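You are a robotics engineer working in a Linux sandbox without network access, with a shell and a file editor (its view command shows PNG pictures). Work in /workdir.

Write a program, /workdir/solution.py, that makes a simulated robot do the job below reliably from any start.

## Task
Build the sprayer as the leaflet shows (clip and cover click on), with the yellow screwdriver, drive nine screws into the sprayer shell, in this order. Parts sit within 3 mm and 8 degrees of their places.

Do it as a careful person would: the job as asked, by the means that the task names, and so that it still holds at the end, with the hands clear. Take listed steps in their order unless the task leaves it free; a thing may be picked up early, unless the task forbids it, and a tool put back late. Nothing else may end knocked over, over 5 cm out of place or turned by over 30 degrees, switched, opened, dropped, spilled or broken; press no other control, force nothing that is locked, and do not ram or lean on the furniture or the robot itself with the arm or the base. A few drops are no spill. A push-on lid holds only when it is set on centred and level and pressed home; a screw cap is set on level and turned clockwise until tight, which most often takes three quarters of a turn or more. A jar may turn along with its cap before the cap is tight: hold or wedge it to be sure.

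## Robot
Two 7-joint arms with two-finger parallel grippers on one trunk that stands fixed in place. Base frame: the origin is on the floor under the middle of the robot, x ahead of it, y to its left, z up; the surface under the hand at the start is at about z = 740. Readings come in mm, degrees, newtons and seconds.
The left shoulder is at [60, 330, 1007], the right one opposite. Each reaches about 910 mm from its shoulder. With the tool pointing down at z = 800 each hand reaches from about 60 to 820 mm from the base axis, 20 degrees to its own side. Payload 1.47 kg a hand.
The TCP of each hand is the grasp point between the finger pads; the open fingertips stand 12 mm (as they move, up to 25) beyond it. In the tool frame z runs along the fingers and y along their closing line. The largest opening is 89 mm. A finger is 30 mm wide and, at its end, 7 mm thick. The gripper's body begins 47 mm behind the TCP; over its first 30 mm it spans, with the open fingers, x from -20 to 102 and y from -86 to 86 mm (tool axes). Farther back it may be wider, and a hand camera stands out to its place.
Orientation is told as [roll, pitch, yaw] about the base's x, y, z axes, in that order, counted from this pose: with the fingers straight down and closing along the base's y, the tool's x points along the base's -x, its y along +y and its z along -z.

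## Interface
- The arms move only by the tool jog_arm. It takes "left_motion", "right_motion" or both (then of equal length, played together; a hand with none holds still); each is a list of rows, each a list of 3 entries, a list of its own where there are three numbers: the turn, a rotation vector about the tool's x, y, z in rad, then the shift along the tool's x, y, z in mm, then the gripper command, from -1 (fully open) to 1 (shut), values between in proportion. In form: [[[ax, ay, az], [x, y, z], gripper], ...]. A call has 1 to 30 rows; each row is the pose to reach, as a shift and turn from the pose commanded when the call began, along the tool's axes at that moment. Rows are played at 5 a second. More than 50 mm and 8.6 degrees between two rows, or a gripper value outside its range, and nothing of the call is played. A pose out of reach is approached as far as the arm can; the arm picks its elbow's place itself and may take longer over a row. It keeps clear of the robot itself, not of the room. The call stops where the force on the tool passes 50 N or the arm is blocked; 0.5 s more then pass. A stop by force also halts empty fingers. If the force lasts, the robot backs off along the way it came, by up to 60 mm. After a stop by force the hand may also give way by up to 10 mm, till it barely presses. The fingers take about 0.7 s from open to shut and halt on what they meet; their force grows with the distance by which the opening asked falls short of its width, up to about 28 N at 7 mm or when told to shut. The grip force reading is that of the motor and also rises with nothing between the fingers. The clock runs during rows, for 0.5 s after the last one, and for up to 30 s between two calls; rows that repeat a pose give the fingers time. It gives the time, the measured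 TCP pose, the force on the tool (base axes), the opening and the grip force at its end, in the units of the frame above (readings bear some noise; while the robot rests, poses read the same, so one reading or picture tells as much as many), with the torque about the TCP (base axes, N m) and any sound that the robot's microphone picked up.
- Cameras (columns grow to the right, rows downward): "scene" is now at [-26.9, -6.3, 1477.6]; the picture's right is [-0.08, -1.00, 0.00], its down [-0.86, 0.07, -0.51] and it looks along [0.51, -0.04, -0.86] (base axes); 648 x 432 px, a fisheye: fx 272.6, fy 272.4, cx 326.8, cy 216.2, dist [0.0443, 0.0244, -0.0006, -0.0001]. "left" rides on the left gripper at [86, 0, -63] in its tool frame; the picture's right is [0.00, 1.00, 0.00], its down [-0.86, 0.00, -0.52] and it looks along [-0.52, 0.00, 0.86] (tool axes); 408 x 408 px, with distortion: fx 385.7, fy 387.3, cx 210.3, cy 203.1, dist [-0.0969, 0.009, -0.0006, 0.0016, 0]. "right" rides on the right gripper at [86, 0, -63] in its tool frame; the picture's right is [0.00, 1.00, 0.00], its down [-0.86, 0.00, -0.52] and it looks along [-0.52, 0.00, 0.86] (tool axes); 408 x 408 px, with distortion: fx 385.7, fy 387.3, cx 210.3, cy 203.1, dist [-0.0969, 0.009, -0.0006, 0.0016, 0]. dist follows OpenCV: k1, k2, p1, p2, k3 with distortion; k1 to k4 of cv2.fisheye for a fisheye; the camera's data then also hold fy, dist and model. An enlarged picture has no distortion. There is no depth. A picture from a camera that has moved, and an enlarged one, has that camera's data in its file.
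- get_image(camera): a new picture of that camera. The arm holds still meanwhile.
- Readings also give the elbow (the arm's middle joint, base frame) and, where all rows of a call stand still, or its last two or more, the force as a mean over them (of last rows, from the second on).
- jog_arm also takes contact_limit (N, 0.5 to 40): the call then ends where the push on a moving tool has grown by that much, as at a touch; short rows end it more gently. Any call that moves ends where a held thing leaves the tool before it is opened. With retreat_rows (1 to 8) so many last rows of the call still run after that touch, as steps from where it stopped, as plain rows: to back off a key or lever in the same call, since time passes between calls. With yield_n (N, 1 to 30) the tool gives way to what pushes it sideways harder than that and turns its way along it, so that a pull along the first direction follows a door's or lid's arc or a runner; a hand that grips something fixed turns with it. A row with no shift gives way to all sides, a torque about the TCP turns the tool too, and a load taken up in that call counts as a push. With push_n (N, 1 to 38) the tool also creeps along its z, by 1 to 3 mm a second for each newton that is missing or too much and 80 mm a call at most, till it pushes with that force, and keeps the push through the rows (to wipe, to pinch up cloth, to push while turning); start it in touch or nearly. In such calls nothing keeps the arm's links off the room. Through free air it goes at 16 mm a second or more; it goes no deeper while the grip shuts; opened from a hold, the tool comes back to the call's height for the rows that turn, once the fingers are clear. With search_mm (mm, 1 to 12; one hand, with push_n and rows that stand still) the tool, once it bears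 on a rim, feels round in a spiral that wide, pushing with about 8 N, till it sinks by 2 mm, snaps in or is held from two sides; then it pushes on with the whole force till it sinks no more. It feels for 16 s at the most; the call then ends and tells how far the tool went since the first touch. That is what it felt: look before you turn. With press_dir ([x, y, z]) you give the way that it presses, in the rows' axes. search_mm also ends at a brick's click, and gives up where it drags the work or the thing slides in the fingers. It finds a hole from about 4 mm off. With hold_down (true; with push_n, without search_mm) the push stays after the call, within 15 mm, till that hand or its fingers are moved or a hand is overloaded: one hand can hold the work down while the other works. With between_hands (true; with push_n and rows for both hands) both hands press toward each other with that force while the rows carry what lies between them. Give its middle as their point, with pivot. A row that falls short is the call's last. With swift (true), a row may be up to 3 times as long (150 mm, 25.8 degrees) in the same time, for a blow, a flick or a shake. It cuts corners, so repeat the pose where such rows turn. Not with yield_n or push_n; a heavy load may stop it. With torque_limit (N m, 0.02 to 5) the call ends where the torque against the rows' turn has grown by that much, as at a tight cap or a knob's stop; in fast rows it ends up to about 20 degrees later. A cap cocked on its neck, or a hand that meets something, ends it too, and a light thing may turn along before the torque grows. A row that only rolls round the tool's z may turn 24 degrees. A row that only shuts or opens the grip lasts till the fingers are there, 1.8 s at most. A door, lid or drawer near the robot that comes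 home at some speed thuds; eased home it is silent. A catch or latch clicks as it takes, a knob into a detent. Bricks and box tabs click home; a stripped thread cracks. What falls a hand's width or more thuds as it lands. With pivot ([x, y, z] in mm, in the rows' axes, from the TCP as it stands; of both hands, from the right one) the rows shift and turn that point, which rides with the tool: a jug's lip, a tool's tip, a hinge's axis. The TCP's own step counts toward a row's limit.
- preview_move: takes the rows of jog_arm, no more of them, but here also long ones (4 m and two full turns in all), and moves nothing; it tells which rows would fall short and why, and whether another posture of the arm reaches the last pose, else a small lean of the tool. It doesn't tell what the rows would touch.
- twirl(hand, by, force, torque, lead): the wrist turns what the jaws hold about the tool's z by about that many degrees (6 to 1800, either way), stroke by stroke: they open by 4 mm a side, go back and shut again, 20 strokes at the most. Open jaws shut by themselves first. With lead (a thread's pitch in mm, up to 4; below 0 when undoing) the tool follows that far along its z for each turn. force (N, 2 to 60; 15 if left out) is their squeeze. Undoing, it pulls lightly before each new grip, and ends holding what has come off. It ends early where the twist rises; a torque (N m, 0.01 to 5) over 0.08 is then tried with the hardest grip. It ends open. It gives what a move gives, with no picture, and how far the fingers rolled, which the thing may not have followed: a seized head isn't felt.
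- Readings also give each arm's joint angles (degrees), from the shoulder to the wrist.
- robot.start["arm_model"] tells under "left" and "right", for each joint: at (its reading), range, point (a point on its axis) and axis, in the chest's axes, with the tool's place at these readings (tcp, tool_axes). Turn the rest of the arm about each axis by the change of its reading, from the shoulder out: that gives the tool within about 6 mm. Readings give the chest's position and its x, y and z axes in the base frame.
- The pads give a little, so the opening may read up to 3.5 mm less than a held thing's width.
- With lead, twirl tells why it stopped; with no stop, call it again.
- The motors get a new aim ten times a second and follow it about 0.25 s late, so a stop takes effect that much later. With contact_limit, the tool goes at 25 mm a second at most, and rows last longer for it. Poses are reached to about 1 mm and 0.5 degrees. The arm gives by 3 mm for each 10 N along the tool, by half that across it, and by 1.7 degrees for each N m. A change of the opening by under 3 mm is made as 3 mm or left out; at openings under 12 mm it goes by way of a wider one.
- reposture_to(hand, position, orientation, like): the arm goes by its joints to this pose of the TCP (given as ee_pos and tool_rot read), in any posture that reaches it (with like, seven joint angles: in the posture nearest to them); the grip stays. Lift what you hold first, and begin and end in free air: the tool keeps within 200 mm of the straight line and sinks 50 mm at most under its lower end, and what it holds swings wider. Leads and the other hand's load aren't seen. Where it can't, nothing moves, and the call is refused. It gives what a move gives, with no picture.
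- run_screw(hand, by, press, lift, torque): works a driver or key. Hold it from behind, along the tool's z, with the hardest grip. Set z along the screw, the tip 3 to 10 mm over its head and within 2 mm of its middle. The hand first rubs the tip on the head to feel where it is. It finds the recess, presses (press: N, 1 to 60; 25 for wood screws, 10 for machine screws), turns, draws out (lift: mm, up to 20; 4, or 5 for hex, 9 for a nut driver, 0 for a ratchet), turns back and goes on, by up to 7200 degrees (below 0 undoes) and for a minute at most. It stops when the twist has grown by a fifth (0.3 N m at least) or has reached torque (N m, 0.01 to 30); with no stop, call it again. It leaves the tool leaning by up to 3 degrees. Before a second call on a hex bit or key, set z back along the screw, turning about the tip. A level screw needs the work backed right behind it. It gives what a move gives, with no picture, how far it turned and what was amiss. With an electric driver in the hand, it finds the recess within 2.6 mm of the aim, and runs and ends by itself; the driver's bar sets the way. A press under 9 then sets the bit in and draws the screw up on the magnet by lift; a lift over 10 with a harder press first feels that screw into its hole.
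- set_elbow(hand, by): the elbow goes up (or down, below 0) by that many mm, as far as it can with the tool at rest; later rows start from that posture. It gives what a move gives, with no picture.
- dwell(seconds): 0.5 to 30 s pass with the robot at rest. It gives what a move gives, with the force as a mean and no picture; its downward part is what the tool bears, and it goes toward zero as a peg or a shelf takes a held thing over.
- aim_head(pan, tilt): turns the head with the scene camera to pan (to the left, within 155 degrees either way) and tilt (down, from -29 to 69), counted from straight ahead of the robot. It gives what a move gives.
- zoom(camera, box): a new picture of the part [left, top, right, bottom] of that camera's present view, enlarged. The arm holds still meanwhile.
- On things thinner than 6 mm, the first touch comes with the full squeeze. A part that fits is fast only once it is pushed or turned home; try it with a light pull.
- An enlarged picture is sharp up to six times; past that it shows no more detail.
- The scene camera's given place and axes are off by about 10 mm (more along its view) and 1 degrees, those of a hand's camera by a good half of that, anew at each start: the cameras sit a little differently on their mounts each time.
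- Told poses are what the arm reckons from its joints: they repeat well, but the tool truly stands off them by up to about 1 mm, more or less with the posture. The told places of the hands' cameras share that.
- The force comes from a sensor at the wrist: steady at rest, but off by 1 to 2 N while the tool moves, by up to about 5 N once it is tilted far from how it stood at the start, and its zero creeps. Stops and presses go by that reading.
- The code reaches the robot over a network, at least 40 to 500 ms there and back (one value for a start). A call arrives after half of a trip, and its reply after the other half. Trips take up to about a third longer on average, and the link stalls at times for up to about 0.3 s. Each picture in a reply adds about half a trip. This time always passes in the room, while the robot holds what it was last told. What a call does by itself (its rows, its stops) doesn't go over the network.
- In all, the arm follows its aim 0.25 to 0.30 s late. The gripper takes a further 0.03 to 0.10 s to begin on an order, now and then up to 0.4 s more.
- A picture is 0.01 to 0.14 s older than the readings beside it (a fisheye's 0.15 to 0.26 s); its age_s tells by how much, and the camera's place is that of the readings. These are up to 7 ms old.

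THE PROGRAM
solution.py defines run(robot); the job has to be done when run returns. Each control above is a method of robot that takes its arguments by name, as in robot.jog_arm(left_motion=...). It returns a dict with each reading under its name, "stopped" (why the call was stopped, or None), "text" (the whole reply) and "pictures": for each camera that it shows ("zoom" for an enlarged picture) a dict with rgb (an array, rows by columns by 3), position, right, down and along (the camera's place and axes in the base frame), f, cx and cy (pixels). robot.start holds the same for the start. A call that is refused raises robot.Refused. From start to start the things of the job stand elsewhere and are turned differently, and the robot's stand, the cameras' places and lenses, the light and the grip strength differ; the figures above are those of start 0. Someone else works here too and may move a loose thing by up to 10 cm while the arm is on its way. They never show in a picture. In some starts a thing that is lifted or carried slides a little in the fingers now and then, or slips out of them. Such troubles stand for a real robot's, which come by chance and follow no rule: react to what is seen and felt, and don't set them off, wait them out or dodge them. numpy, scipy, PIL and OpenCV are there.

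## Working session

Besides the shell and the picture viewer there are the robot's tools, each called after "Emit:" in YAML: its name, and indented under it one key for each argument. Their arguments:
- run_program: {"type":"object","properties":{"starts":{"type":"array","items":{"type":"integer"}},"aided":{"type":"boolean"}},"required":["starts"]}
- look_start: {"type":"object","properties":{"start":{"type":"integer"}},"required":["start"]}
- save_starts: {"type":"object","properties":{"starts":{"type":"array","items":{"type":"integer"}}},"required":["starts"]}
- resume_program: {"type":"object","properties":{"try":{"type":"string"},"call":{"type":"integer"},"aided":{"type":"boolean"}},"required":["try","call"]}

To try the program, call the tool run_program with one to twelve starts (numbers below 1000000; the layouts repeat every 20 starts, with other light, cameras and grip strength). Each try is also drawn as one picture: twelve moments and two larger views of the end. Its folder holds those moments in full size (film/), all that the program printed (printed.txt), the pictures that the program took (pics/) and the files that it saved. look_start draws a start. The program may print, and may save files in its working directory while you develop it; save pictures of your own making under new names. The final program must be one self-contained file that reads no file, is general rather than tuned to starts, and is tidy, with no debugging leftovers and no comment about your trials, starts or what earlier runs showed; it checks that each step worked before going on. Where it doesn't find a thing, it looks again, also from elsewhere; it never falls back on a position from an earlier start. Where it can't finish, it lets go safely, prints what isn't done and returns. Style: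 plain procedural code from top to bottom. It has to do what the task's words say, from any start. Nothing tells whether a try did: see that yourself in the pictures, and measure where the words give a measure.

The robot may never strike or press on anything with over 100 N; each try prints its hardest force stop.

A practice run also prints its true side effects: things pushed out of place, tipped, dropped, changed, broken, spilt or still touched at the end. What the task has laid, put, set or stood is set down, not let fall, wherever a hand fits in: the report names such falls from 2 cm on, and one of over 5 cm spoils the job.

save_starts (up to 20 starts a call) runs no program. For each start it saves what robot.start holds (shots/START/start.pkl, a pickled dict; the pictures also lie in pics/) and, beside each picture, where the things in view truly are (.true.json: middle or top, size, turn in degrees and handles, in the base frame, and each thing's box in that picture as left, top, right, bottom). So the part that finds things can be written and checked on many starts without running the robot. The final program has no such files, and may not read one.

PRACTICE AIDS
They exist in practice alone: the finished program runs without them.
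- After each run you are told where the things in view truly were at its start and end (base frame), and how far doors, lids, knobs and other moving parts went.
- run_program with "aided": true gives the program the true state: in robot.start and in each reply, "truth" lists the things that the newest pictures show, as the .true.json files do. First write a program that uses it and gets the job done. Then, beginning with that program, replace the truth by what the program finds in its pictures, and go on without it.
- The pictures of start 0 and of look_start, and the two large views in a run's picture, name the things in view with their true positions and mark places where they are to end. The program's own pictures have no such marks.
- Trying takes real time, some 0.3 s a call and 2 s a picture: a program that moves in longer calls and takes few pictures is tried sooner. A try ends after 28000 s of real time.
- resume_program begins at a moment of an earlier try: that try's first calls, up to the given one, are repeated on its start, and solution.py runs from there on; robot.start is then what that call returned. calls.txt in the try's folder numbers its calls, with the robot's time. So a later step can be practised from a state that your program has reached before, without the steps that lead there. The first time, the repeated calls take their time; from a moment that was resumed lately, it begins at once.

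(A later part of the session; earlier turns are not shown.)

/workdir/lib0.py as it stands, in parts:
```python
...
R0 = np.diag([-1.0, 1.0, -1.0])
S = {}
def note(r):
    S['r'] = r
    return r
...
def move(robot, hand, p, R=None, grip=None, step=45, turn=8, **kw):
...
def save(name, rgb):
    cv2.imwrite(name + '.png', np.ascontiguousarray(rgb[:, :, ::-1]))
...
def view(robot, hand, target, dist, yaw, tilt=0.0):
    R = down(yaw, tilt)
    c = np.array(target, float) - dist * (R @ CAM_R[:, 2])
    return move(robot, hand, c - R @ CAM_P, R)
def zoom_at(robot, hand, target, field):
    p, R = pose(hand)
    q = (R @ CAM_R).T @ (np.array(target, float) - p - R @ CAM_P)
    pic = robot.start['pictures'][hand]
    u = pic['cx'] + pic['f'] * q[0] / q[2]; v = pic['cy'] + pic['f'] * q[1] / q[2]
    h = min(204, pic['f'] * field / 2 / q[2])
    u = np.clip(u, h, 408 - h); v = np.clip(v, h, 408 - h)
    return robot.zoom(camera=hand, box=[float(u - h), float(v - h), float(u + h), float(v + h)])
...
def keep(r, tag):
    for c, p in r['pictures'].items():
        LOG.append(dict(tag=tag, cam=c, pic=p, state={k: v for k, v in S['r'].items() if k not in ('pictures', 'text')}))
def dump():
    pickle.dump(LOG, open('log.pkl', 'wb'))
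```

Emit:
run_program:
  starts: [0]

```text
start 0: the program ran to its end; ended at 22 s after 47 calls; force stops 0; side effects: none; picture: runs/005_start0/film.png
truly, at the start (base frame, mm): pump motor middle [628.0, 226.0, 760.0], turned -107.0 degrees; pump head middle [517.0, 357.0, 753.0], turned 29.0 degrees; green circuit board middle [612.0, 91.0, 763.0], turned -96.0 degrees; line filter middle [562.0, 233.0, 758.0], turned -107.0 degrees; brass jet middle [554.0, 162.0, 755.0], turned 85.0 degrees; blue lamp board middle [547.0, 94.0, 761.0], turned -96.0 degrees; red contact middle [509.0, 192.0, 762.0], turned -96.0 degrees; black contact middle [459.0, 197.0, 762.0], turned -96.0 degrees; sprayer cell middle [489.0, 250.0, 757.0], turned -96.0 degrees; teal micro switch middle [400.0, -25.0, 750.0], turned 58.0 degrees; orange motor clip middle [373.0, 224.0, 746.0], turned 131.0 degrees; sprayer cover middle [447.0, -427.0, 753.0], turned -128.0 degrees; yellow screwdriver middle [699.0, -346.0, 757.0], turned -75.0 degrees; sprayer shell middle [553.0, -100.0, 771.0], turned -90.0 degrees; grey parts board middle [544.0, 166.0, 749.0], turned -96.0 degrees; leaflet middle [819.0, 9.0, 873.0], turned -79.0 degrees
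truly, at the end (base frame, mm): pump motor middle [628.0, 226.0, 760.0], turned -107.0 degrees; pump head middle [517.0, 357.0, 753.0], turned 29.0 degrees; green circuit board middle [612.0, 91.0, 763.0], turned -96.0 degrees; line filter middle [562.0, 233.0, 758.0], turned -107.0 degrees; brass jet middle [554.0, 162.0, 755.0], turned 85.0 degrees; blue lamp board middle [547.0, 94.0, 761.0], turned -96.0 degrees; red contact middle [509.0, 192.0, 762.0], turned -96.0 degrees; black contact middle [459.0, 197.0, 762.0], turned -96.0 degrees; sprayer cell middle [489.0, 250.0, 757.0], turned -96.0 degrees; teal micro switch middle [400.0, -25.0, 750.0], turned 58.0 degrees; orange motor clip middle [373.0, 224.0, 746.0], turned 131.0 degrees; sprayer cover middle [447.0, -427.0, 753.0], turned -128.0 degrees; yellow screwdriver middle [699.0, -346.0, 757.0], turned -75.0 degrees; sprayer shell middle [553.0, -100.0, 771.0], turned -90.0 degrees; leaflet middle [819.0, 9.0, 873.0], turned -79.0 degrees; grey parts board middle [544.0, 166.0, 749.0], turned -96.0 degrees
0 31 None [576.5, -101.7, 1013.3] [0.1, 25.8, 0.0] [20.8, 54.7, -5.3, 26.0, 14.0, 123.6, -158.0]
0 0 None [474.3, -99.9, 994.2] [-0.2, 0.1, -0.1] [35.5, 0.0, -6.4, 112.4, -0.1, 67.8, -150.8]
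-45 10 None [529.1, -68.7, 1006.1] [0.1, 9.9, -44.8] [32.6, 14.5, -8.7, 92.2, 11.8, 77.2, -114.0]
-90 0 None [559.9, -15.5, 995.2] [0.0, 0.1, -90.3] [41.4, 23.5, -12.0, 81.8, 5.0, 75.2, -60.5]
-135 20 None [563.2, -97.3, 1009.9] [-0.4, 20.0, -135.0] [39.1, 2.1, -17.0, 113.7, 11.9, 46.5, -29.7]
-180 10 None [605.3, -100.4, 1006.1] [0.3, 10.0, -180.0] [45.5, 16.7, -24.5, 93.5, 3.2, 62.1, 21.1]
30 0 None [485.8, -142.4, 994.8] [0.0, -0.3, 30.1] [55.1, -2.3, -30.9, 114.6, -1.2, 67.1, 174.6]
```

```bash
cd /workdir; cat > tools/vis.py <<'E'
import numpy as np, cv2, pickle
def load(run): return pickle.load(open(f'/workdir/runs/{run}/log.pkl','rb'))
def mont(ims, cols, path='/tmp/m.png', sc=1, labels=None):
    ims=[cv2.resize(i,None,fx=sc,fy=sc,interpolation=cv2.INTER_CUBIC if sc>1 else cv2.INTER_AREA) if sc!=1 else i.copy() for i in ims]
    h=max(i.shape[0] for i in ims); w=max(i.shape[1] for i in ims)
    rows=(len(ims)+cols-1)//cols
    M=np.zeros((rows*h,cols*w,3),np.uint8)
    for k,i in enumerate(ims):
        i=np.ascontiguousarray(i)
        if i.ndim==2: i=cv2.cvtColor(i,cv2.COLOR_GRAY2RGB)
        if labels: cv2.putText(i,str(labels[k]),(4,14),0,0.45,(255,255,0),1,cv2.LINE_AA)
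        M[(k//cols)*h:(k//cols)*h+i.shape[0],(k%cols)*w:(k%cols)*w+i.shape[1]]=i
    cv2.imwrite(path,M[:,:,::-1])
E
python3 - <<'E'
import sys; sys.path.insert(0,'/workdir/tools')
from vis import *
L=load('005_start0')
mont([l['pic']['rgb'][::-1,::-1] for l in L if l['tag']=='s0_31'],4,sc=1.2)
mont([l['pic']['rgb'] for l in L if l['tag'].startswith('s-90')],4,'/tmp/m2.png',sc=1.2)
E
```

```text
(no output)
```

View /tmp/m.png

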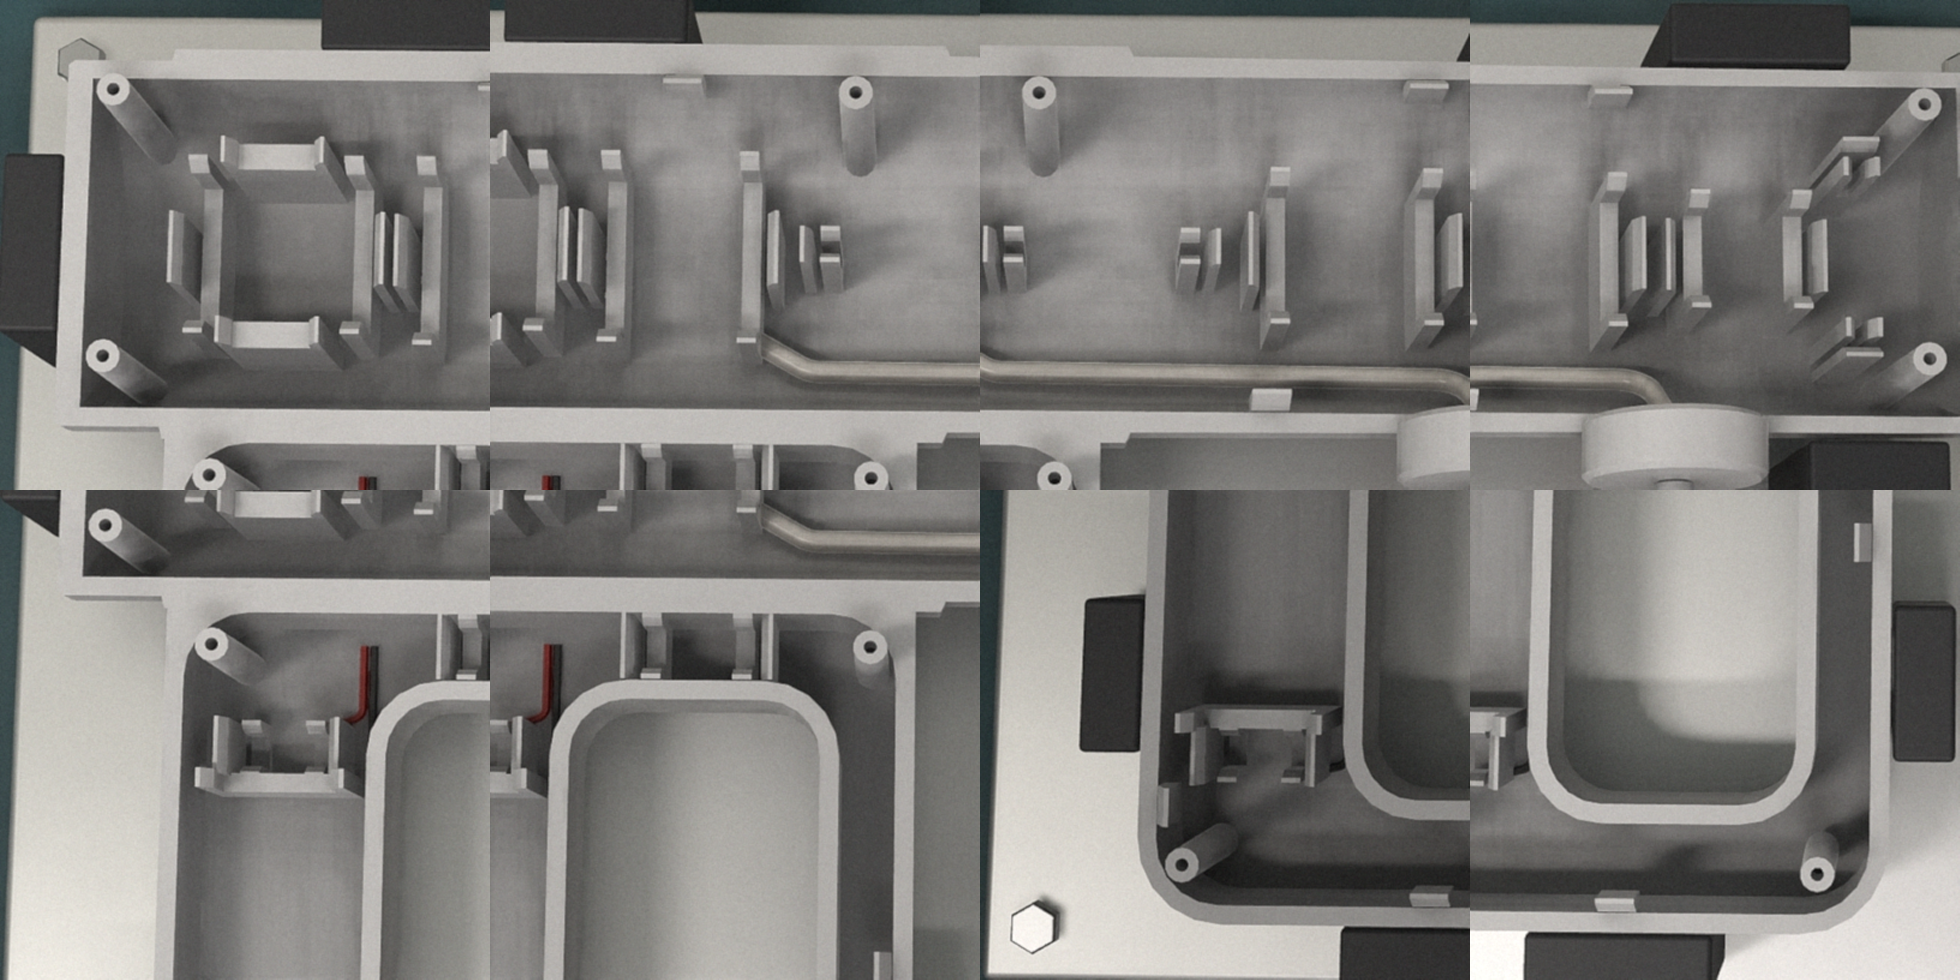

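View /tmp/m2.png

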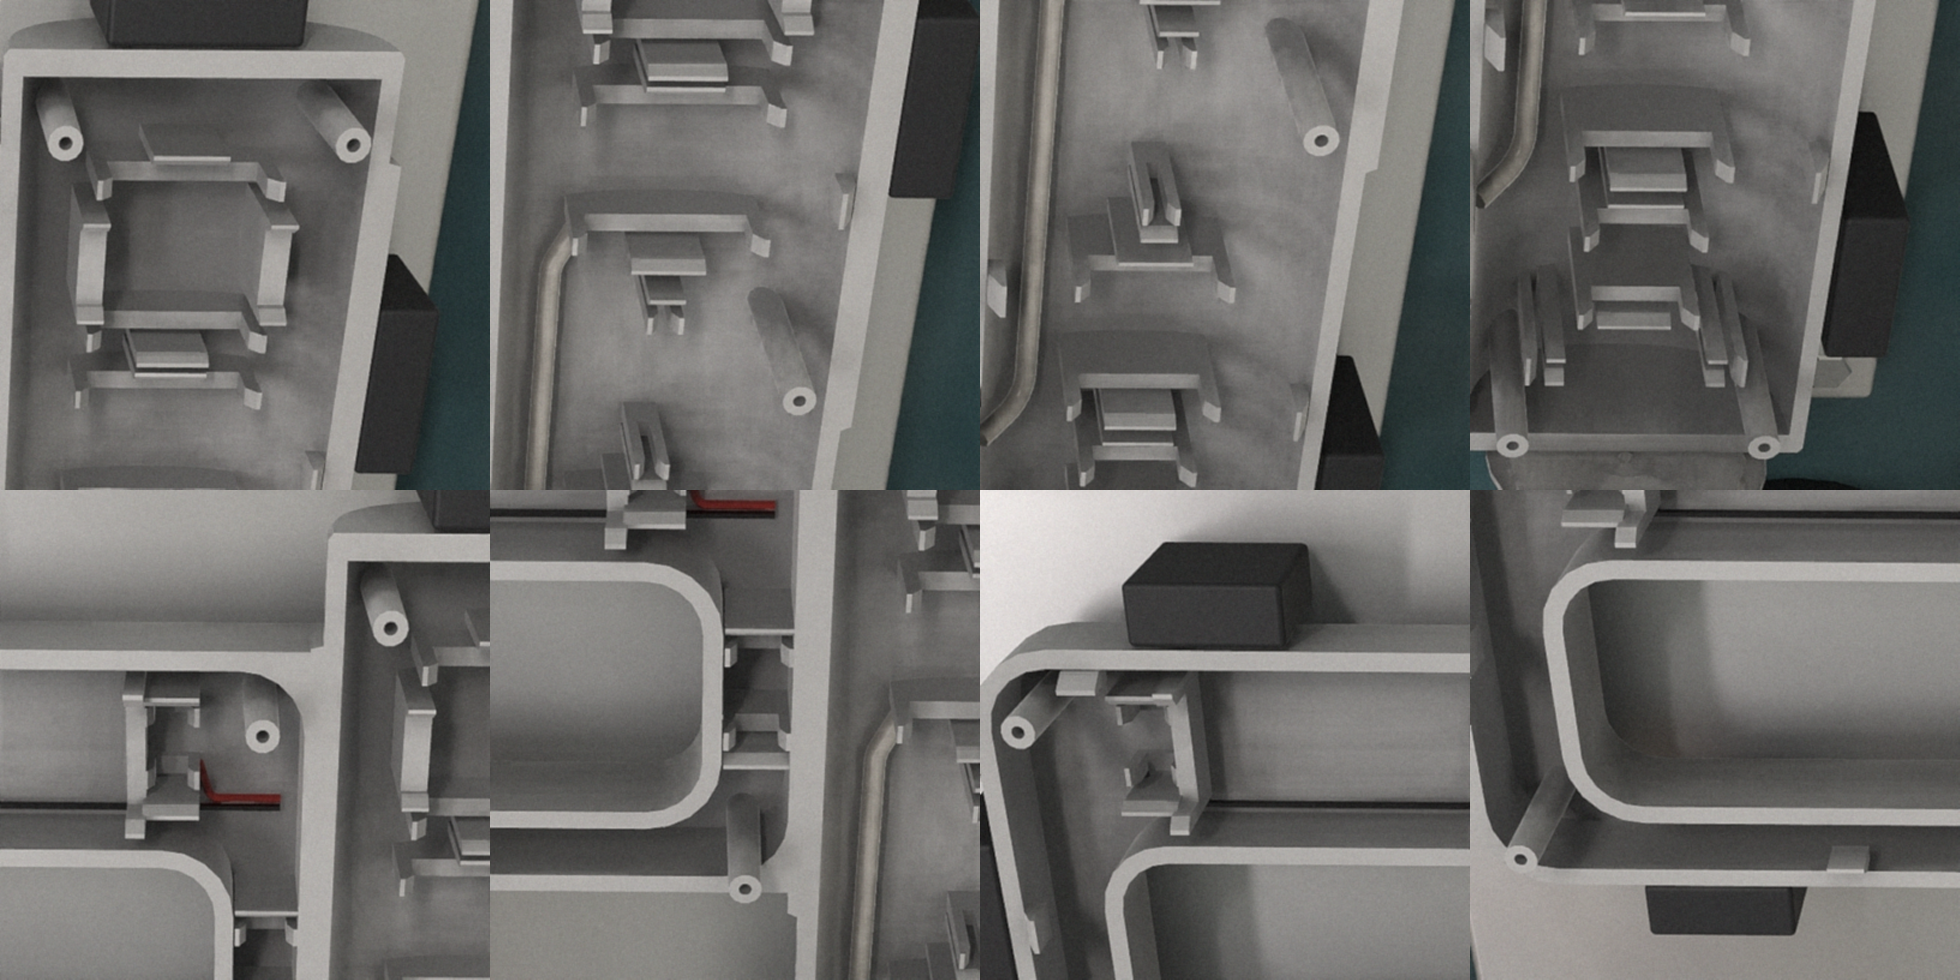

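```bash
cd /workdir; cat > tools/geo.py <<'E'
import numpy as np, cv2
from scipy.spatial.transform import Rotation as Rot
from scipy.optimize import least_squares
def campose(p, d=None):
    R=np.array([p['right'],p['down'],p['along']],float).T
    u,_,v=np.linalg.svd(R); R=u@v
    c=np.array(p['position'],float)
    if d is not None:
        c=c+R@d[3:6]; R=R@Rot.from_rotvec(d[:3]).as_matrix()
    return c,R
def proj(p,X,d=None):
    c,R=campose(p,d); q=(np.atleast_2d(X)-c)@R
    return np.stack([p['cx']+p['f']*q[:,0]/q[:,2],p['cy']+p['f']*q[:,1]/q[:,2]],1)
def ray(p,uv,d=None):
    c,R=campose(p,d); uv=np.atleast_2d(uv)
    r=np.stack([(uv[:,0]-p['cx'])/p['f'],(uv[:,1]-p['cy'])/p['f'],np.ones(len(uv))],1)@R.T
    return c,r
def back(p,uv,z,d=None):
    c,r=ray(p,uv,d); return c+r*((z-c[2])/r[:,2])[:,None]
def holes(p,z=785):
    g=cv2.cvtColor(p['rgb'],cv2.COLOR_RGB2GRAY).astype(np.float32)
    c,R=campose(p); X=back(p,[[204,204]],z)[0]; s=p['f']/((X-c)@R[:,2])
    k=int(3*s)+1; y,x=np.mgrid[-k:k+1,-k:k+1]; rr=np.hypot(x,y)/s
    T=np.clip((rr-0.9)*s+0.5,0,1).astype(np.float32); m=(rr<2.1).astype(np.float32)
    N=cv2.matchTemplate(g,T,cv2.TM_CCOEFF_NORMED,mask=m); N[~np.isfinite(N)]=0
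    out=[]
    while True:
        _,v,_,(a,b)=cv2.minMaxLoc(N)
        if v<0.8: break
        cv2.circle(N,(a,b),k,0,-1)
        P=g[b:b+2*k+1,a:a+2*k+1]; ring=np.median(P[(rr>1.4)&(rr<2.0)]); lo=P[rr<0.7].mean()
        if lo>0.7*ring: continue
        w=np.clip((ring*0.9-P)/(0.9*ring-lo*1.3),0,1)*(rr<1.7)
        out.append((a+k+(w*x).sum()/w.sum(),b+k+(w*y).sum()/w.sum()))
    return np.array(out).reshape(-1,2)
E
python3 - <<'E'
import sys; sys.path.insert(0,'/workdir/tools')
from vis import *; from geo import *
np.set_printoptions(precision=2,suppress=True,linewidth=160)
L=load('005_start0')
obs=[];pts=[]
for l in L:
    if l['tag'][0]!='s': continue
    p=l['pic']
    for uv in holes(p):
        X=back(p,uv,785)[0]
        for i,P in enumerate(pts):
            if np.linalg.norm(P-X)<14: break
        else: pts.append(X); i=len(pts)-1
        obs.append((p,i,uv,l['tag']))
pts=np.array(pts); print(len(obs),np.bincount([o[1] for o in obs]))
def res(x):
    P=x[6:].reshape(-1,3)
    return np.concatenate([(proj(p,P[i],x[:6])[0]-uv)/p['f']*330 for p,i,uv,_ in obs]+[x[:3]*1,x[3:6]*0.01])
s=least_squares(res,np.r_[np.zeros(6),pts.ravel()],loss='soft_l1',f_scale=0.3)
print(np.degrees(s.x[:3]),s.x[3:6]); print(s.x[6:].reshape(-1,3)); r=res(s.x)[:-6].reshape(-1,2); print(r.std())
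for t in sorted(set(o[3] for o in obs)): print(t,r[[o[3]==t for o in obs]].mean(0),r[[o[3]==t for o in obs]].std(0))
np.save('/tmp/d.npy',s.x)
E
```

```text
42 [3 6 6 2 2 4 5 3 3 1 1 1 1 1 1 1 1]
[-0.15  0.26 -0.42] [ 5.61 -3.74  7.08]
[[ 633.81   -1.74  789.92]
 [ 591.45   -1.61  789.95]
 [ 631.57  -88.54  792.61]
 [ 632.22 -197.01  789.19]
 [ 591.66 -196.66  789.71]
 [ 573.18  -18.33  788.69]
 [ 572.91  -91.3   788.42]
 [ 473.66  -17.94  788.67]
 [ 473.37  -86.95  788.4 ]
 [ 586.12    4.85  772.98]
 [ 632.51  -88.64  799.11]
 [ 588.24 -200.    779.08]
 [ 634.48 -192.04  804.49]
 [ 590.8   -32.44  836.03]
 [ 582.32  -92.28  814.33]
 [ 474.    -17.86  789.63]
 [ 443.72  -83.91  747.96]]
0.045332770878461805
s-180_10 [-0.  0.] [0. 0.]
s-90_0 [ 0. -0.] [0.02 0.03]
s0_0 [0.06 0.01] [0.03 0.03]
s0_31 [-0.07 -0.01] [0.04 0.03]
```

```bash
cd /workdir; python3 - <<'E'
import sys; sys.path.insert(0,'/workdir/tools')
from vis import *; from geo import *
np.set_printoptions(precision=2,suppress=True,linewidth=160)
L=load('005_start0')
x=np.load('/tmp/d.npy'); d=x[:6]; pts=x[6:].reshape(-1,3)[:9]
obs=[]
for l in L:
    if l['tag'][0]!='s': continue
    p=l['pic']
    for uv in holes(p):
        X=back(p,uv,789,d)[0]
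        e=np.linalg.norm(pts[:,:2]-X[:2],axis=1); i=e.argmin()
        if e[i]<16: obs.append((p,i,uv,l['tag']))
print(len(obs),np.bincount([o[1] for o in obs]))
def res(x):
    P=x[6:].reshape(-1,3)
    return np.concatenate([(proj(p,P[i],x[:6])[0]-uv)/p['f']*330 for p,i,uv,_ in obs]+[x[:3]*1,x[3:6]*0.01])
s=least_squares(res,np.r_[d,pts.ravel()],loss='soft_l1',f_scale=0.3)
print(np.degrees(s.x[:3]),s.x[3:6]); print(s.x[6:].reshape(-1,3)); r=res(s.x)[:-6].reshape(-1,2); print(r.std())
for t in sorted(set(o[3] for o in obs)): print(t,r[[o[3]==t for o in obs]].mean(0),r[[o[3]==t for o in obs]].std(0))
np.save('/tmp/d.npy',s.x)
E
```

```text
42 [3 7 7 3 3 5 6 4 4]
[-0.15  0.33 -0.42] [ 5.4  -3.94  0.19]
[[ 635.38    0.5   790.19]
 [ 592.12    0.63  790.21]
 [ 633.07  -88.13  792.98]
 [ 633.61 -198.9   789.57]
 [ 592.36 -198.64  789.96]
 [ 573.47  -16.43  788.89]
 [ 573.12  -90.97  788.72]
 [ 471.78  -16.09  788.97]
 [ 471.49  -86.54  788.75]]
0.0844672303821481
s-180_10 [ 0.08 -0.06] [0.1  0.08]
s-90_0 [-0.09 -0.02] [0.08 0.04]
s0_0 [0.08 0.04] [0.05 0.04]
s0_31 [-0.07  0.01] [0.03 0.04]
```

```bash
cd /workdir; cat > /tmp/main.py <<'E'
def grip(robot, hand, g, n=2):
    S[hand + 'g'] = g
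    return note(robot.jog_arm(**{hand + '_motion': [[[0,0,0],[0,0,0],g]] * n}))
def run(robot):
    note(robot.start)
    out = open('out.txt', 'w')
    move(robot, 'right', [350, -450, 1100], R0)
    c = [560, -100, 775]
    for yaw, tilt in [(0, 25), (-45, -15), (-90, 0), (-135, 20)]:
        r = view(robot, 'left', c, 330, yaw, tilt)
        print(yaw, tilt, r['stopped'], r['left_ee_pos'], r['left_tool_rot'], r['left_joint angles'], file=out)
        for x, y in [(612, 0), (612, -198), (600, -88), (472, -50)]:
            keep(zoom_at(robot, 'left', [x, y, 789], 100), f's{yaw}_{tilt}')
    things = {'motor': [628, 226, 760], 'head': [517, 357, 753], 'green': [612, 91, 763], 'filter': [562, 233, 758], 'jet': [554, 162, 755], 'blue': [547, 94, 761], 'red': [509, 192, 762], 'black': [459, 197, 762], 'cell': [489, 250, 757], 'switch': [400, -25, 750], 'clip': [373, 224, 746], 'e1': [620, 160, 752], 'e2': [470, 135, 752]}
    for yaw, tilt in [(-180, -10), (-90, -10), (0, 25), (0, -15)]:
      for c, names in (([540, 190, 755], ['motor', 'green', 'filter', 'jet', 'blue', 'red', 'black', 'cell', 'e1', 'e2']), ([450, 290, 750], ['head', 'clip']), ([400, 0, 750], ['switch'])):
        r = view(robot, 'left', c, 340, yaw, tilt)
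        print(yaw, tilt, r['stopped'], r['left_ee_pos'], r['left_tool_rot'], r['left_joint angles'], file=out)
        for n in names:
            keep(zoom_at(robot, 'left', things[n], 85 if n == 'cell' else 64), f'p {n} {yaw}_{tilt}')
    move(robot, 'left', [380, 100, 850], R0)
    move(robot, 'left', [480, -170, 850], R0)
    for g in (-1, -0.6, -0.2, 0.2, 0.5, 0.8, 1):
        r = grip(robot, 'left', g, 5)
        keep(robot.zoom(camera='left', box=[0, 0, 408, 408]), f'f{g}')
        keep(robot.zoom(camera='left', box=[110, 208, 310, 408]), f'g{g}')
    move(robot, 'left', [380, 100, 850], R0)
    for g in (1, 0.8, 0.5, 0.2, -0.2, -0.6, -1):
        move(robot, 'left', [380, 100, 775], R0, grip=g)
        r = grip(robot, 'left', g, 3)
        f0 = r['left_wrist_force']
        r = note(robot.jog_arm(left_motion=[[[0,0,0],[0,0,k],g] for k in range(1, 31)], contact_limit=3))
        print(g, r['left_gripper_width'], r['left_ee_pos'], f0, r['left_wrist_force'], r['stopped'], file=out)
        r = note(robot.dwell(seconds=0.5))
        print('   ', r['left_ee_pos'], r['left_wrist_force'], file=out)
        move(robot, 'left', [380, 100, 775], R0)
    dump()
E
cat lib0.py /tmp/main.py > solution.py
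```

```text
(no output)
```

Emit:
run_program:
  starts: [0]

```text
start 0: the program ran to its end; ended at 118 s after 144 calls; force stops 0; side effects: none; picture: runs/006_start0/film.png
truly, at the start (base frame, mm): pump motor middle [628.0, 226.0, 760.0], turned -107.0 degrees; pump head middle [517.0, 357.0, 753.0], turned 29.0 degrees; green circuit board middle [612.0, 91.0, 763.0], turned -96.0 degrees; line filter middle [562.0, 233.0, 758.0], turned -107.0 degrees; brass jet middle [554.0, 162.0, 755.0], turned 85.0 degrees; blue lamp board middle [547.0, 94.0, 761.0], turned -96.0 degrees; red contact middle [509.0, 192.0, 762.0], turned -96.0 degrees; black contact middle [459.0, 197.0, 762.0], turned -96.0 degrees; sprayer cell middle [489.0, 250.0, 757.0], turned -96.0 degrees; teal micro switch middle [400.0, -25.0, 750.0], turned 58.0 degrees; orange motor clip middle [373.0, 224.0, 746.0], turned 131.0 degrees; sprayer cover middle [447.0, -427.0, 753.0], turned -128.0 degrees; yellow screwdriver middle [699.0, -346.0, 757.0], turned -75.0 degrees; sprayer shell middle [553.0, -100.0, 771.0], turned -90.0 degrees; grey parts board middle [544.0, 166.0, 749.0], turned -96.0 degrees; leaflet middle [819.0, 9.0, 873.0], turned -79.0 degrees
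truly, at the end (base frame, mm): pump motor middle [628.0, 226.0, 760.0], turned -107.0 degrees; pump head middle [517.0, 357.0, 753.0], turned 29.0 degrees; green circuit board middle [612.0, 91.0, 763.0], turned -96.0 degrees; line filter middle [562.0, 233.0, 758.0], turned -107.0 degrees; brass jet middle [554.0, 162.0, 755.0], turned 85.0 degrees; blue lamp board middle [547.0, 94.0, 761.0], turned -96.0 degrees; red contact middle [509.0, 192.0, 762.0], turned -96.0 degrees; black contact middle [459.0, 197.0, 762.0], turned -96.0 degrees; sprayer cell middle [489.0, 250.0, 757.0], turned -96.0 degrees; orange motor clip middle [373.0, 224.0, 746.0], turned 131.0 degrees; sprayer cover middle [447.0, -427.0, 753.0], turned -128.0 degrees; yellow screwdriver middle [699.0, -346.0, 757.0], turned -75.0 degrees; sprayer shell middle [553.0, -100.0, 771.0], turned -90.0 degrees; grey parts board middle [544.0, 166.0, 749.0], turned -96.0 degrees; leaflet middle [819.0, 9.0, 873.0], turned -79.0 degrees
```

```bash
cd /workdir; cat runs/006_start0/out.txt; python3 - <<'E'
import sys; sys.path.insert(0,'/workdir/tools')
from vis import *
L=load('006_start0')
names=['motor','head','green','filter','jet','blue','red','black','cell','switch','clip','e1']
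T={l['tag']:l['pic']['rgb'] for l in L}
v=['-180_-10','-90_-10','0_25','0_-15']
mont([T[f'p {n} {a}'][::-1,::-1] for a in v for n in names[:6]],6,sc=0.8)
mont([T[f'p {n} {a}'][::-1,::-1] for a in v for n in names[6:]],6,'/tmp/m2.png',sc=0.8)
mont([l['pic']['rgb'] for l in L if l['tag'][0]=='f']+[l['pic']['rgb'] for l in L if l['tag'][0]=='g'][-3:],5,'/tmp/m3.png',sc=0.8)
E
```

```text
0 25 None [534.9, -23.5, 1030.0] [-0.1, 19.4, 0.0] [35.3, 54.3, -15.6, 24.1, 23.6, 119.1, -147.3]
-45 -15 None [462.0, -2.4, 965.6] [0.1, -14.8, -45.3] [-48.1, 11.4, 90.2, 121.3, -14.7, 44.6, -175.5]
-90 0 None [520.7, -9.7, 983.7] [1.3, -6.1, -72.3] [-16.0, 84.8, 117.3, 90.9, -85.7, 111.2, -175.3]
-135 20 None [521.9, -9.7, 982.8] [1.3, -6.1, -72.3] [-15.9, 84.8, 117.2, 90.8, -85.8, 111.1, -175.5]
-180 -10 None [521.8, -9.8, 982.7] [1.3, -6.1, -72.3] [-16.0, 84.8, 117.2, 90.8, -85.8, 111.0, -175.5]
-180 -10 None [521.8, -9.8, 982.7] [1.3, -6.1, -72.3] [-15.9, 84.8, 117.2, 90.8, -85.8, 111.0, -175.5]
-180 -10 None [521.8, -9.8, 982.7] [1.3, -6.1, -72.3] [-15.9, 84.8, 117.2, 90.8, -85.8, 111.0, -175.5]
-90 -10 None [521.3, -5.9, 982.7] [1.3, -6.1, -72.3] [-14.5, 88.8, 121.2, 91.5, -89.8, 115.2, -175.3]
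-90 -10 None [519.7, -0.5, 982.7] [1.3, -6.1, -72.3] [-15.5, 89.0, 121.3, 92.6, -89.4, 115.3, -175.1]
-90 -10 None [510.5, 9.5, 980.6] [1.1, -6.6, -73.5] [-16.4, 92.9, 124.5, 96.3, -91.2, 118.1, -175.2]
0 25 None [555.4, 189.2, 1000.4] [0.4, 24.9, 0.1] [-19.5, 83.2, 123.6, 60.9, -76.8, 139.7, -123.5]
0 25 None [466.3, 291.0, 994.8] [0.0, 24.5, 0.0] [-41.9, 95.9, 131.1, 92.3, -64.9, 144.7, -110.6]
0 25 None [414.5, -0.5, 994.6] [0.1, 25.5, -0.1] [-8.9, 88.4, 121.7, 81.5, -63.1, 126.0, -91.0]
0 -15 None [394.8, 189.6, 951.7] [-0.3, -14.9, 0.0] [-55.7, 99.6, 127.5, 143.5, -81.0, 118.4, -96.8]
0 -15 None [304.8, 290.2, 947.7] [-0.1, -15.1, 0.0] [-102.8, 92.4, 138.6, 163.1, -57.0, 98.2, -117.1]
0 -15 None [254.4, 0.7, 946.0] [0.2, -15.0, 0.0] [-54.6, 33.3, 128.0, 139.8, -44.9, 66.6, -81.9]
1 0.0 [380.3, 101.0, 764.4] [0.1, 0.1, 0.3] [-0.1, 0.2, 0.4] stopped in row 13 (left hand): the force on the tool changed by as much as was asked; the commanded pose now lies on the row's line, as far along as the tool got
    [380.3, 101.0, 764.4] [0.0, 0.2, 0.4]
0.8 9.9 [380.2, 99.8, 765.1] [-0.2, 0.1, 0.0] [-0.2, 0.1, 0.4] stopped in row 12 (left hand): the force on the tool changed by as much as was asked; the commanded pose now lies on the row's line, as far along as the tool got
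    [380.2, 99.8, 765.1] [-0.3, 0.2, 0.2]
0.5 22.1 [380.5, 100.3, 765.5] [-0.4, -0.1, 0.1] [-0.2, 0.4, 0.6] stopped in row 13 (left hand): the force on the tool changed by as much as was asked; the commanded pose now lies on the row's line, as far along as the tool got
    [380.6, 100.3, 765.5] [-0.3, 0.1, 0.2]
0.2 36.0 [380.3, 99.9, 764.6] [-0.2, 0.0, 0.2] [0.3, 0.1, 0.1] stopped in row 12 (left hand): the force on the tool changed by as much as was asked; the commanded pose now lies on the row's line, as far along as the tool got
    [380.2, 99.9, 764.6] [0.1, 0.1, 0.1]
-0.2 52.7 [380.4, 99.1, 762.6] [0.0, 0.0, 0.0] [0.1, -0.1, 0.4] stopped in row 15 (left hand): the force on the tool changed by as much as was asked; the commanded pose now lies on the row's line, as far along as the tool got
    [380.4, 99.2, 762.6] [0.3, 0.1, 0.2]
-0.6 70.7 [379.9, 99.4, 758.4] [-0.1, 0.3, -0.2] [-0.1, 0.7, 1.2] stopped in row 19 (left hand): the force on the tool changed by as much as was asked; the commanded pose now lies on the row's line, as far along as the tool got
    [379.9, 99.4, 758.5] [-0.2, 0.7, 1.2]
-1 88.7 [380.2, 99.3, 752.5] [-0.1, 0.1, -0.4] [0.1, -0.2, 0.4] stopped in row 25 (left hand): the force on the tool changed by as much as was asked; the commanded pose now lies on the row's line, as far along as the tool got
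    [380.2, 99.4, 752.5] [0.2, -0.1, 0.3]
```

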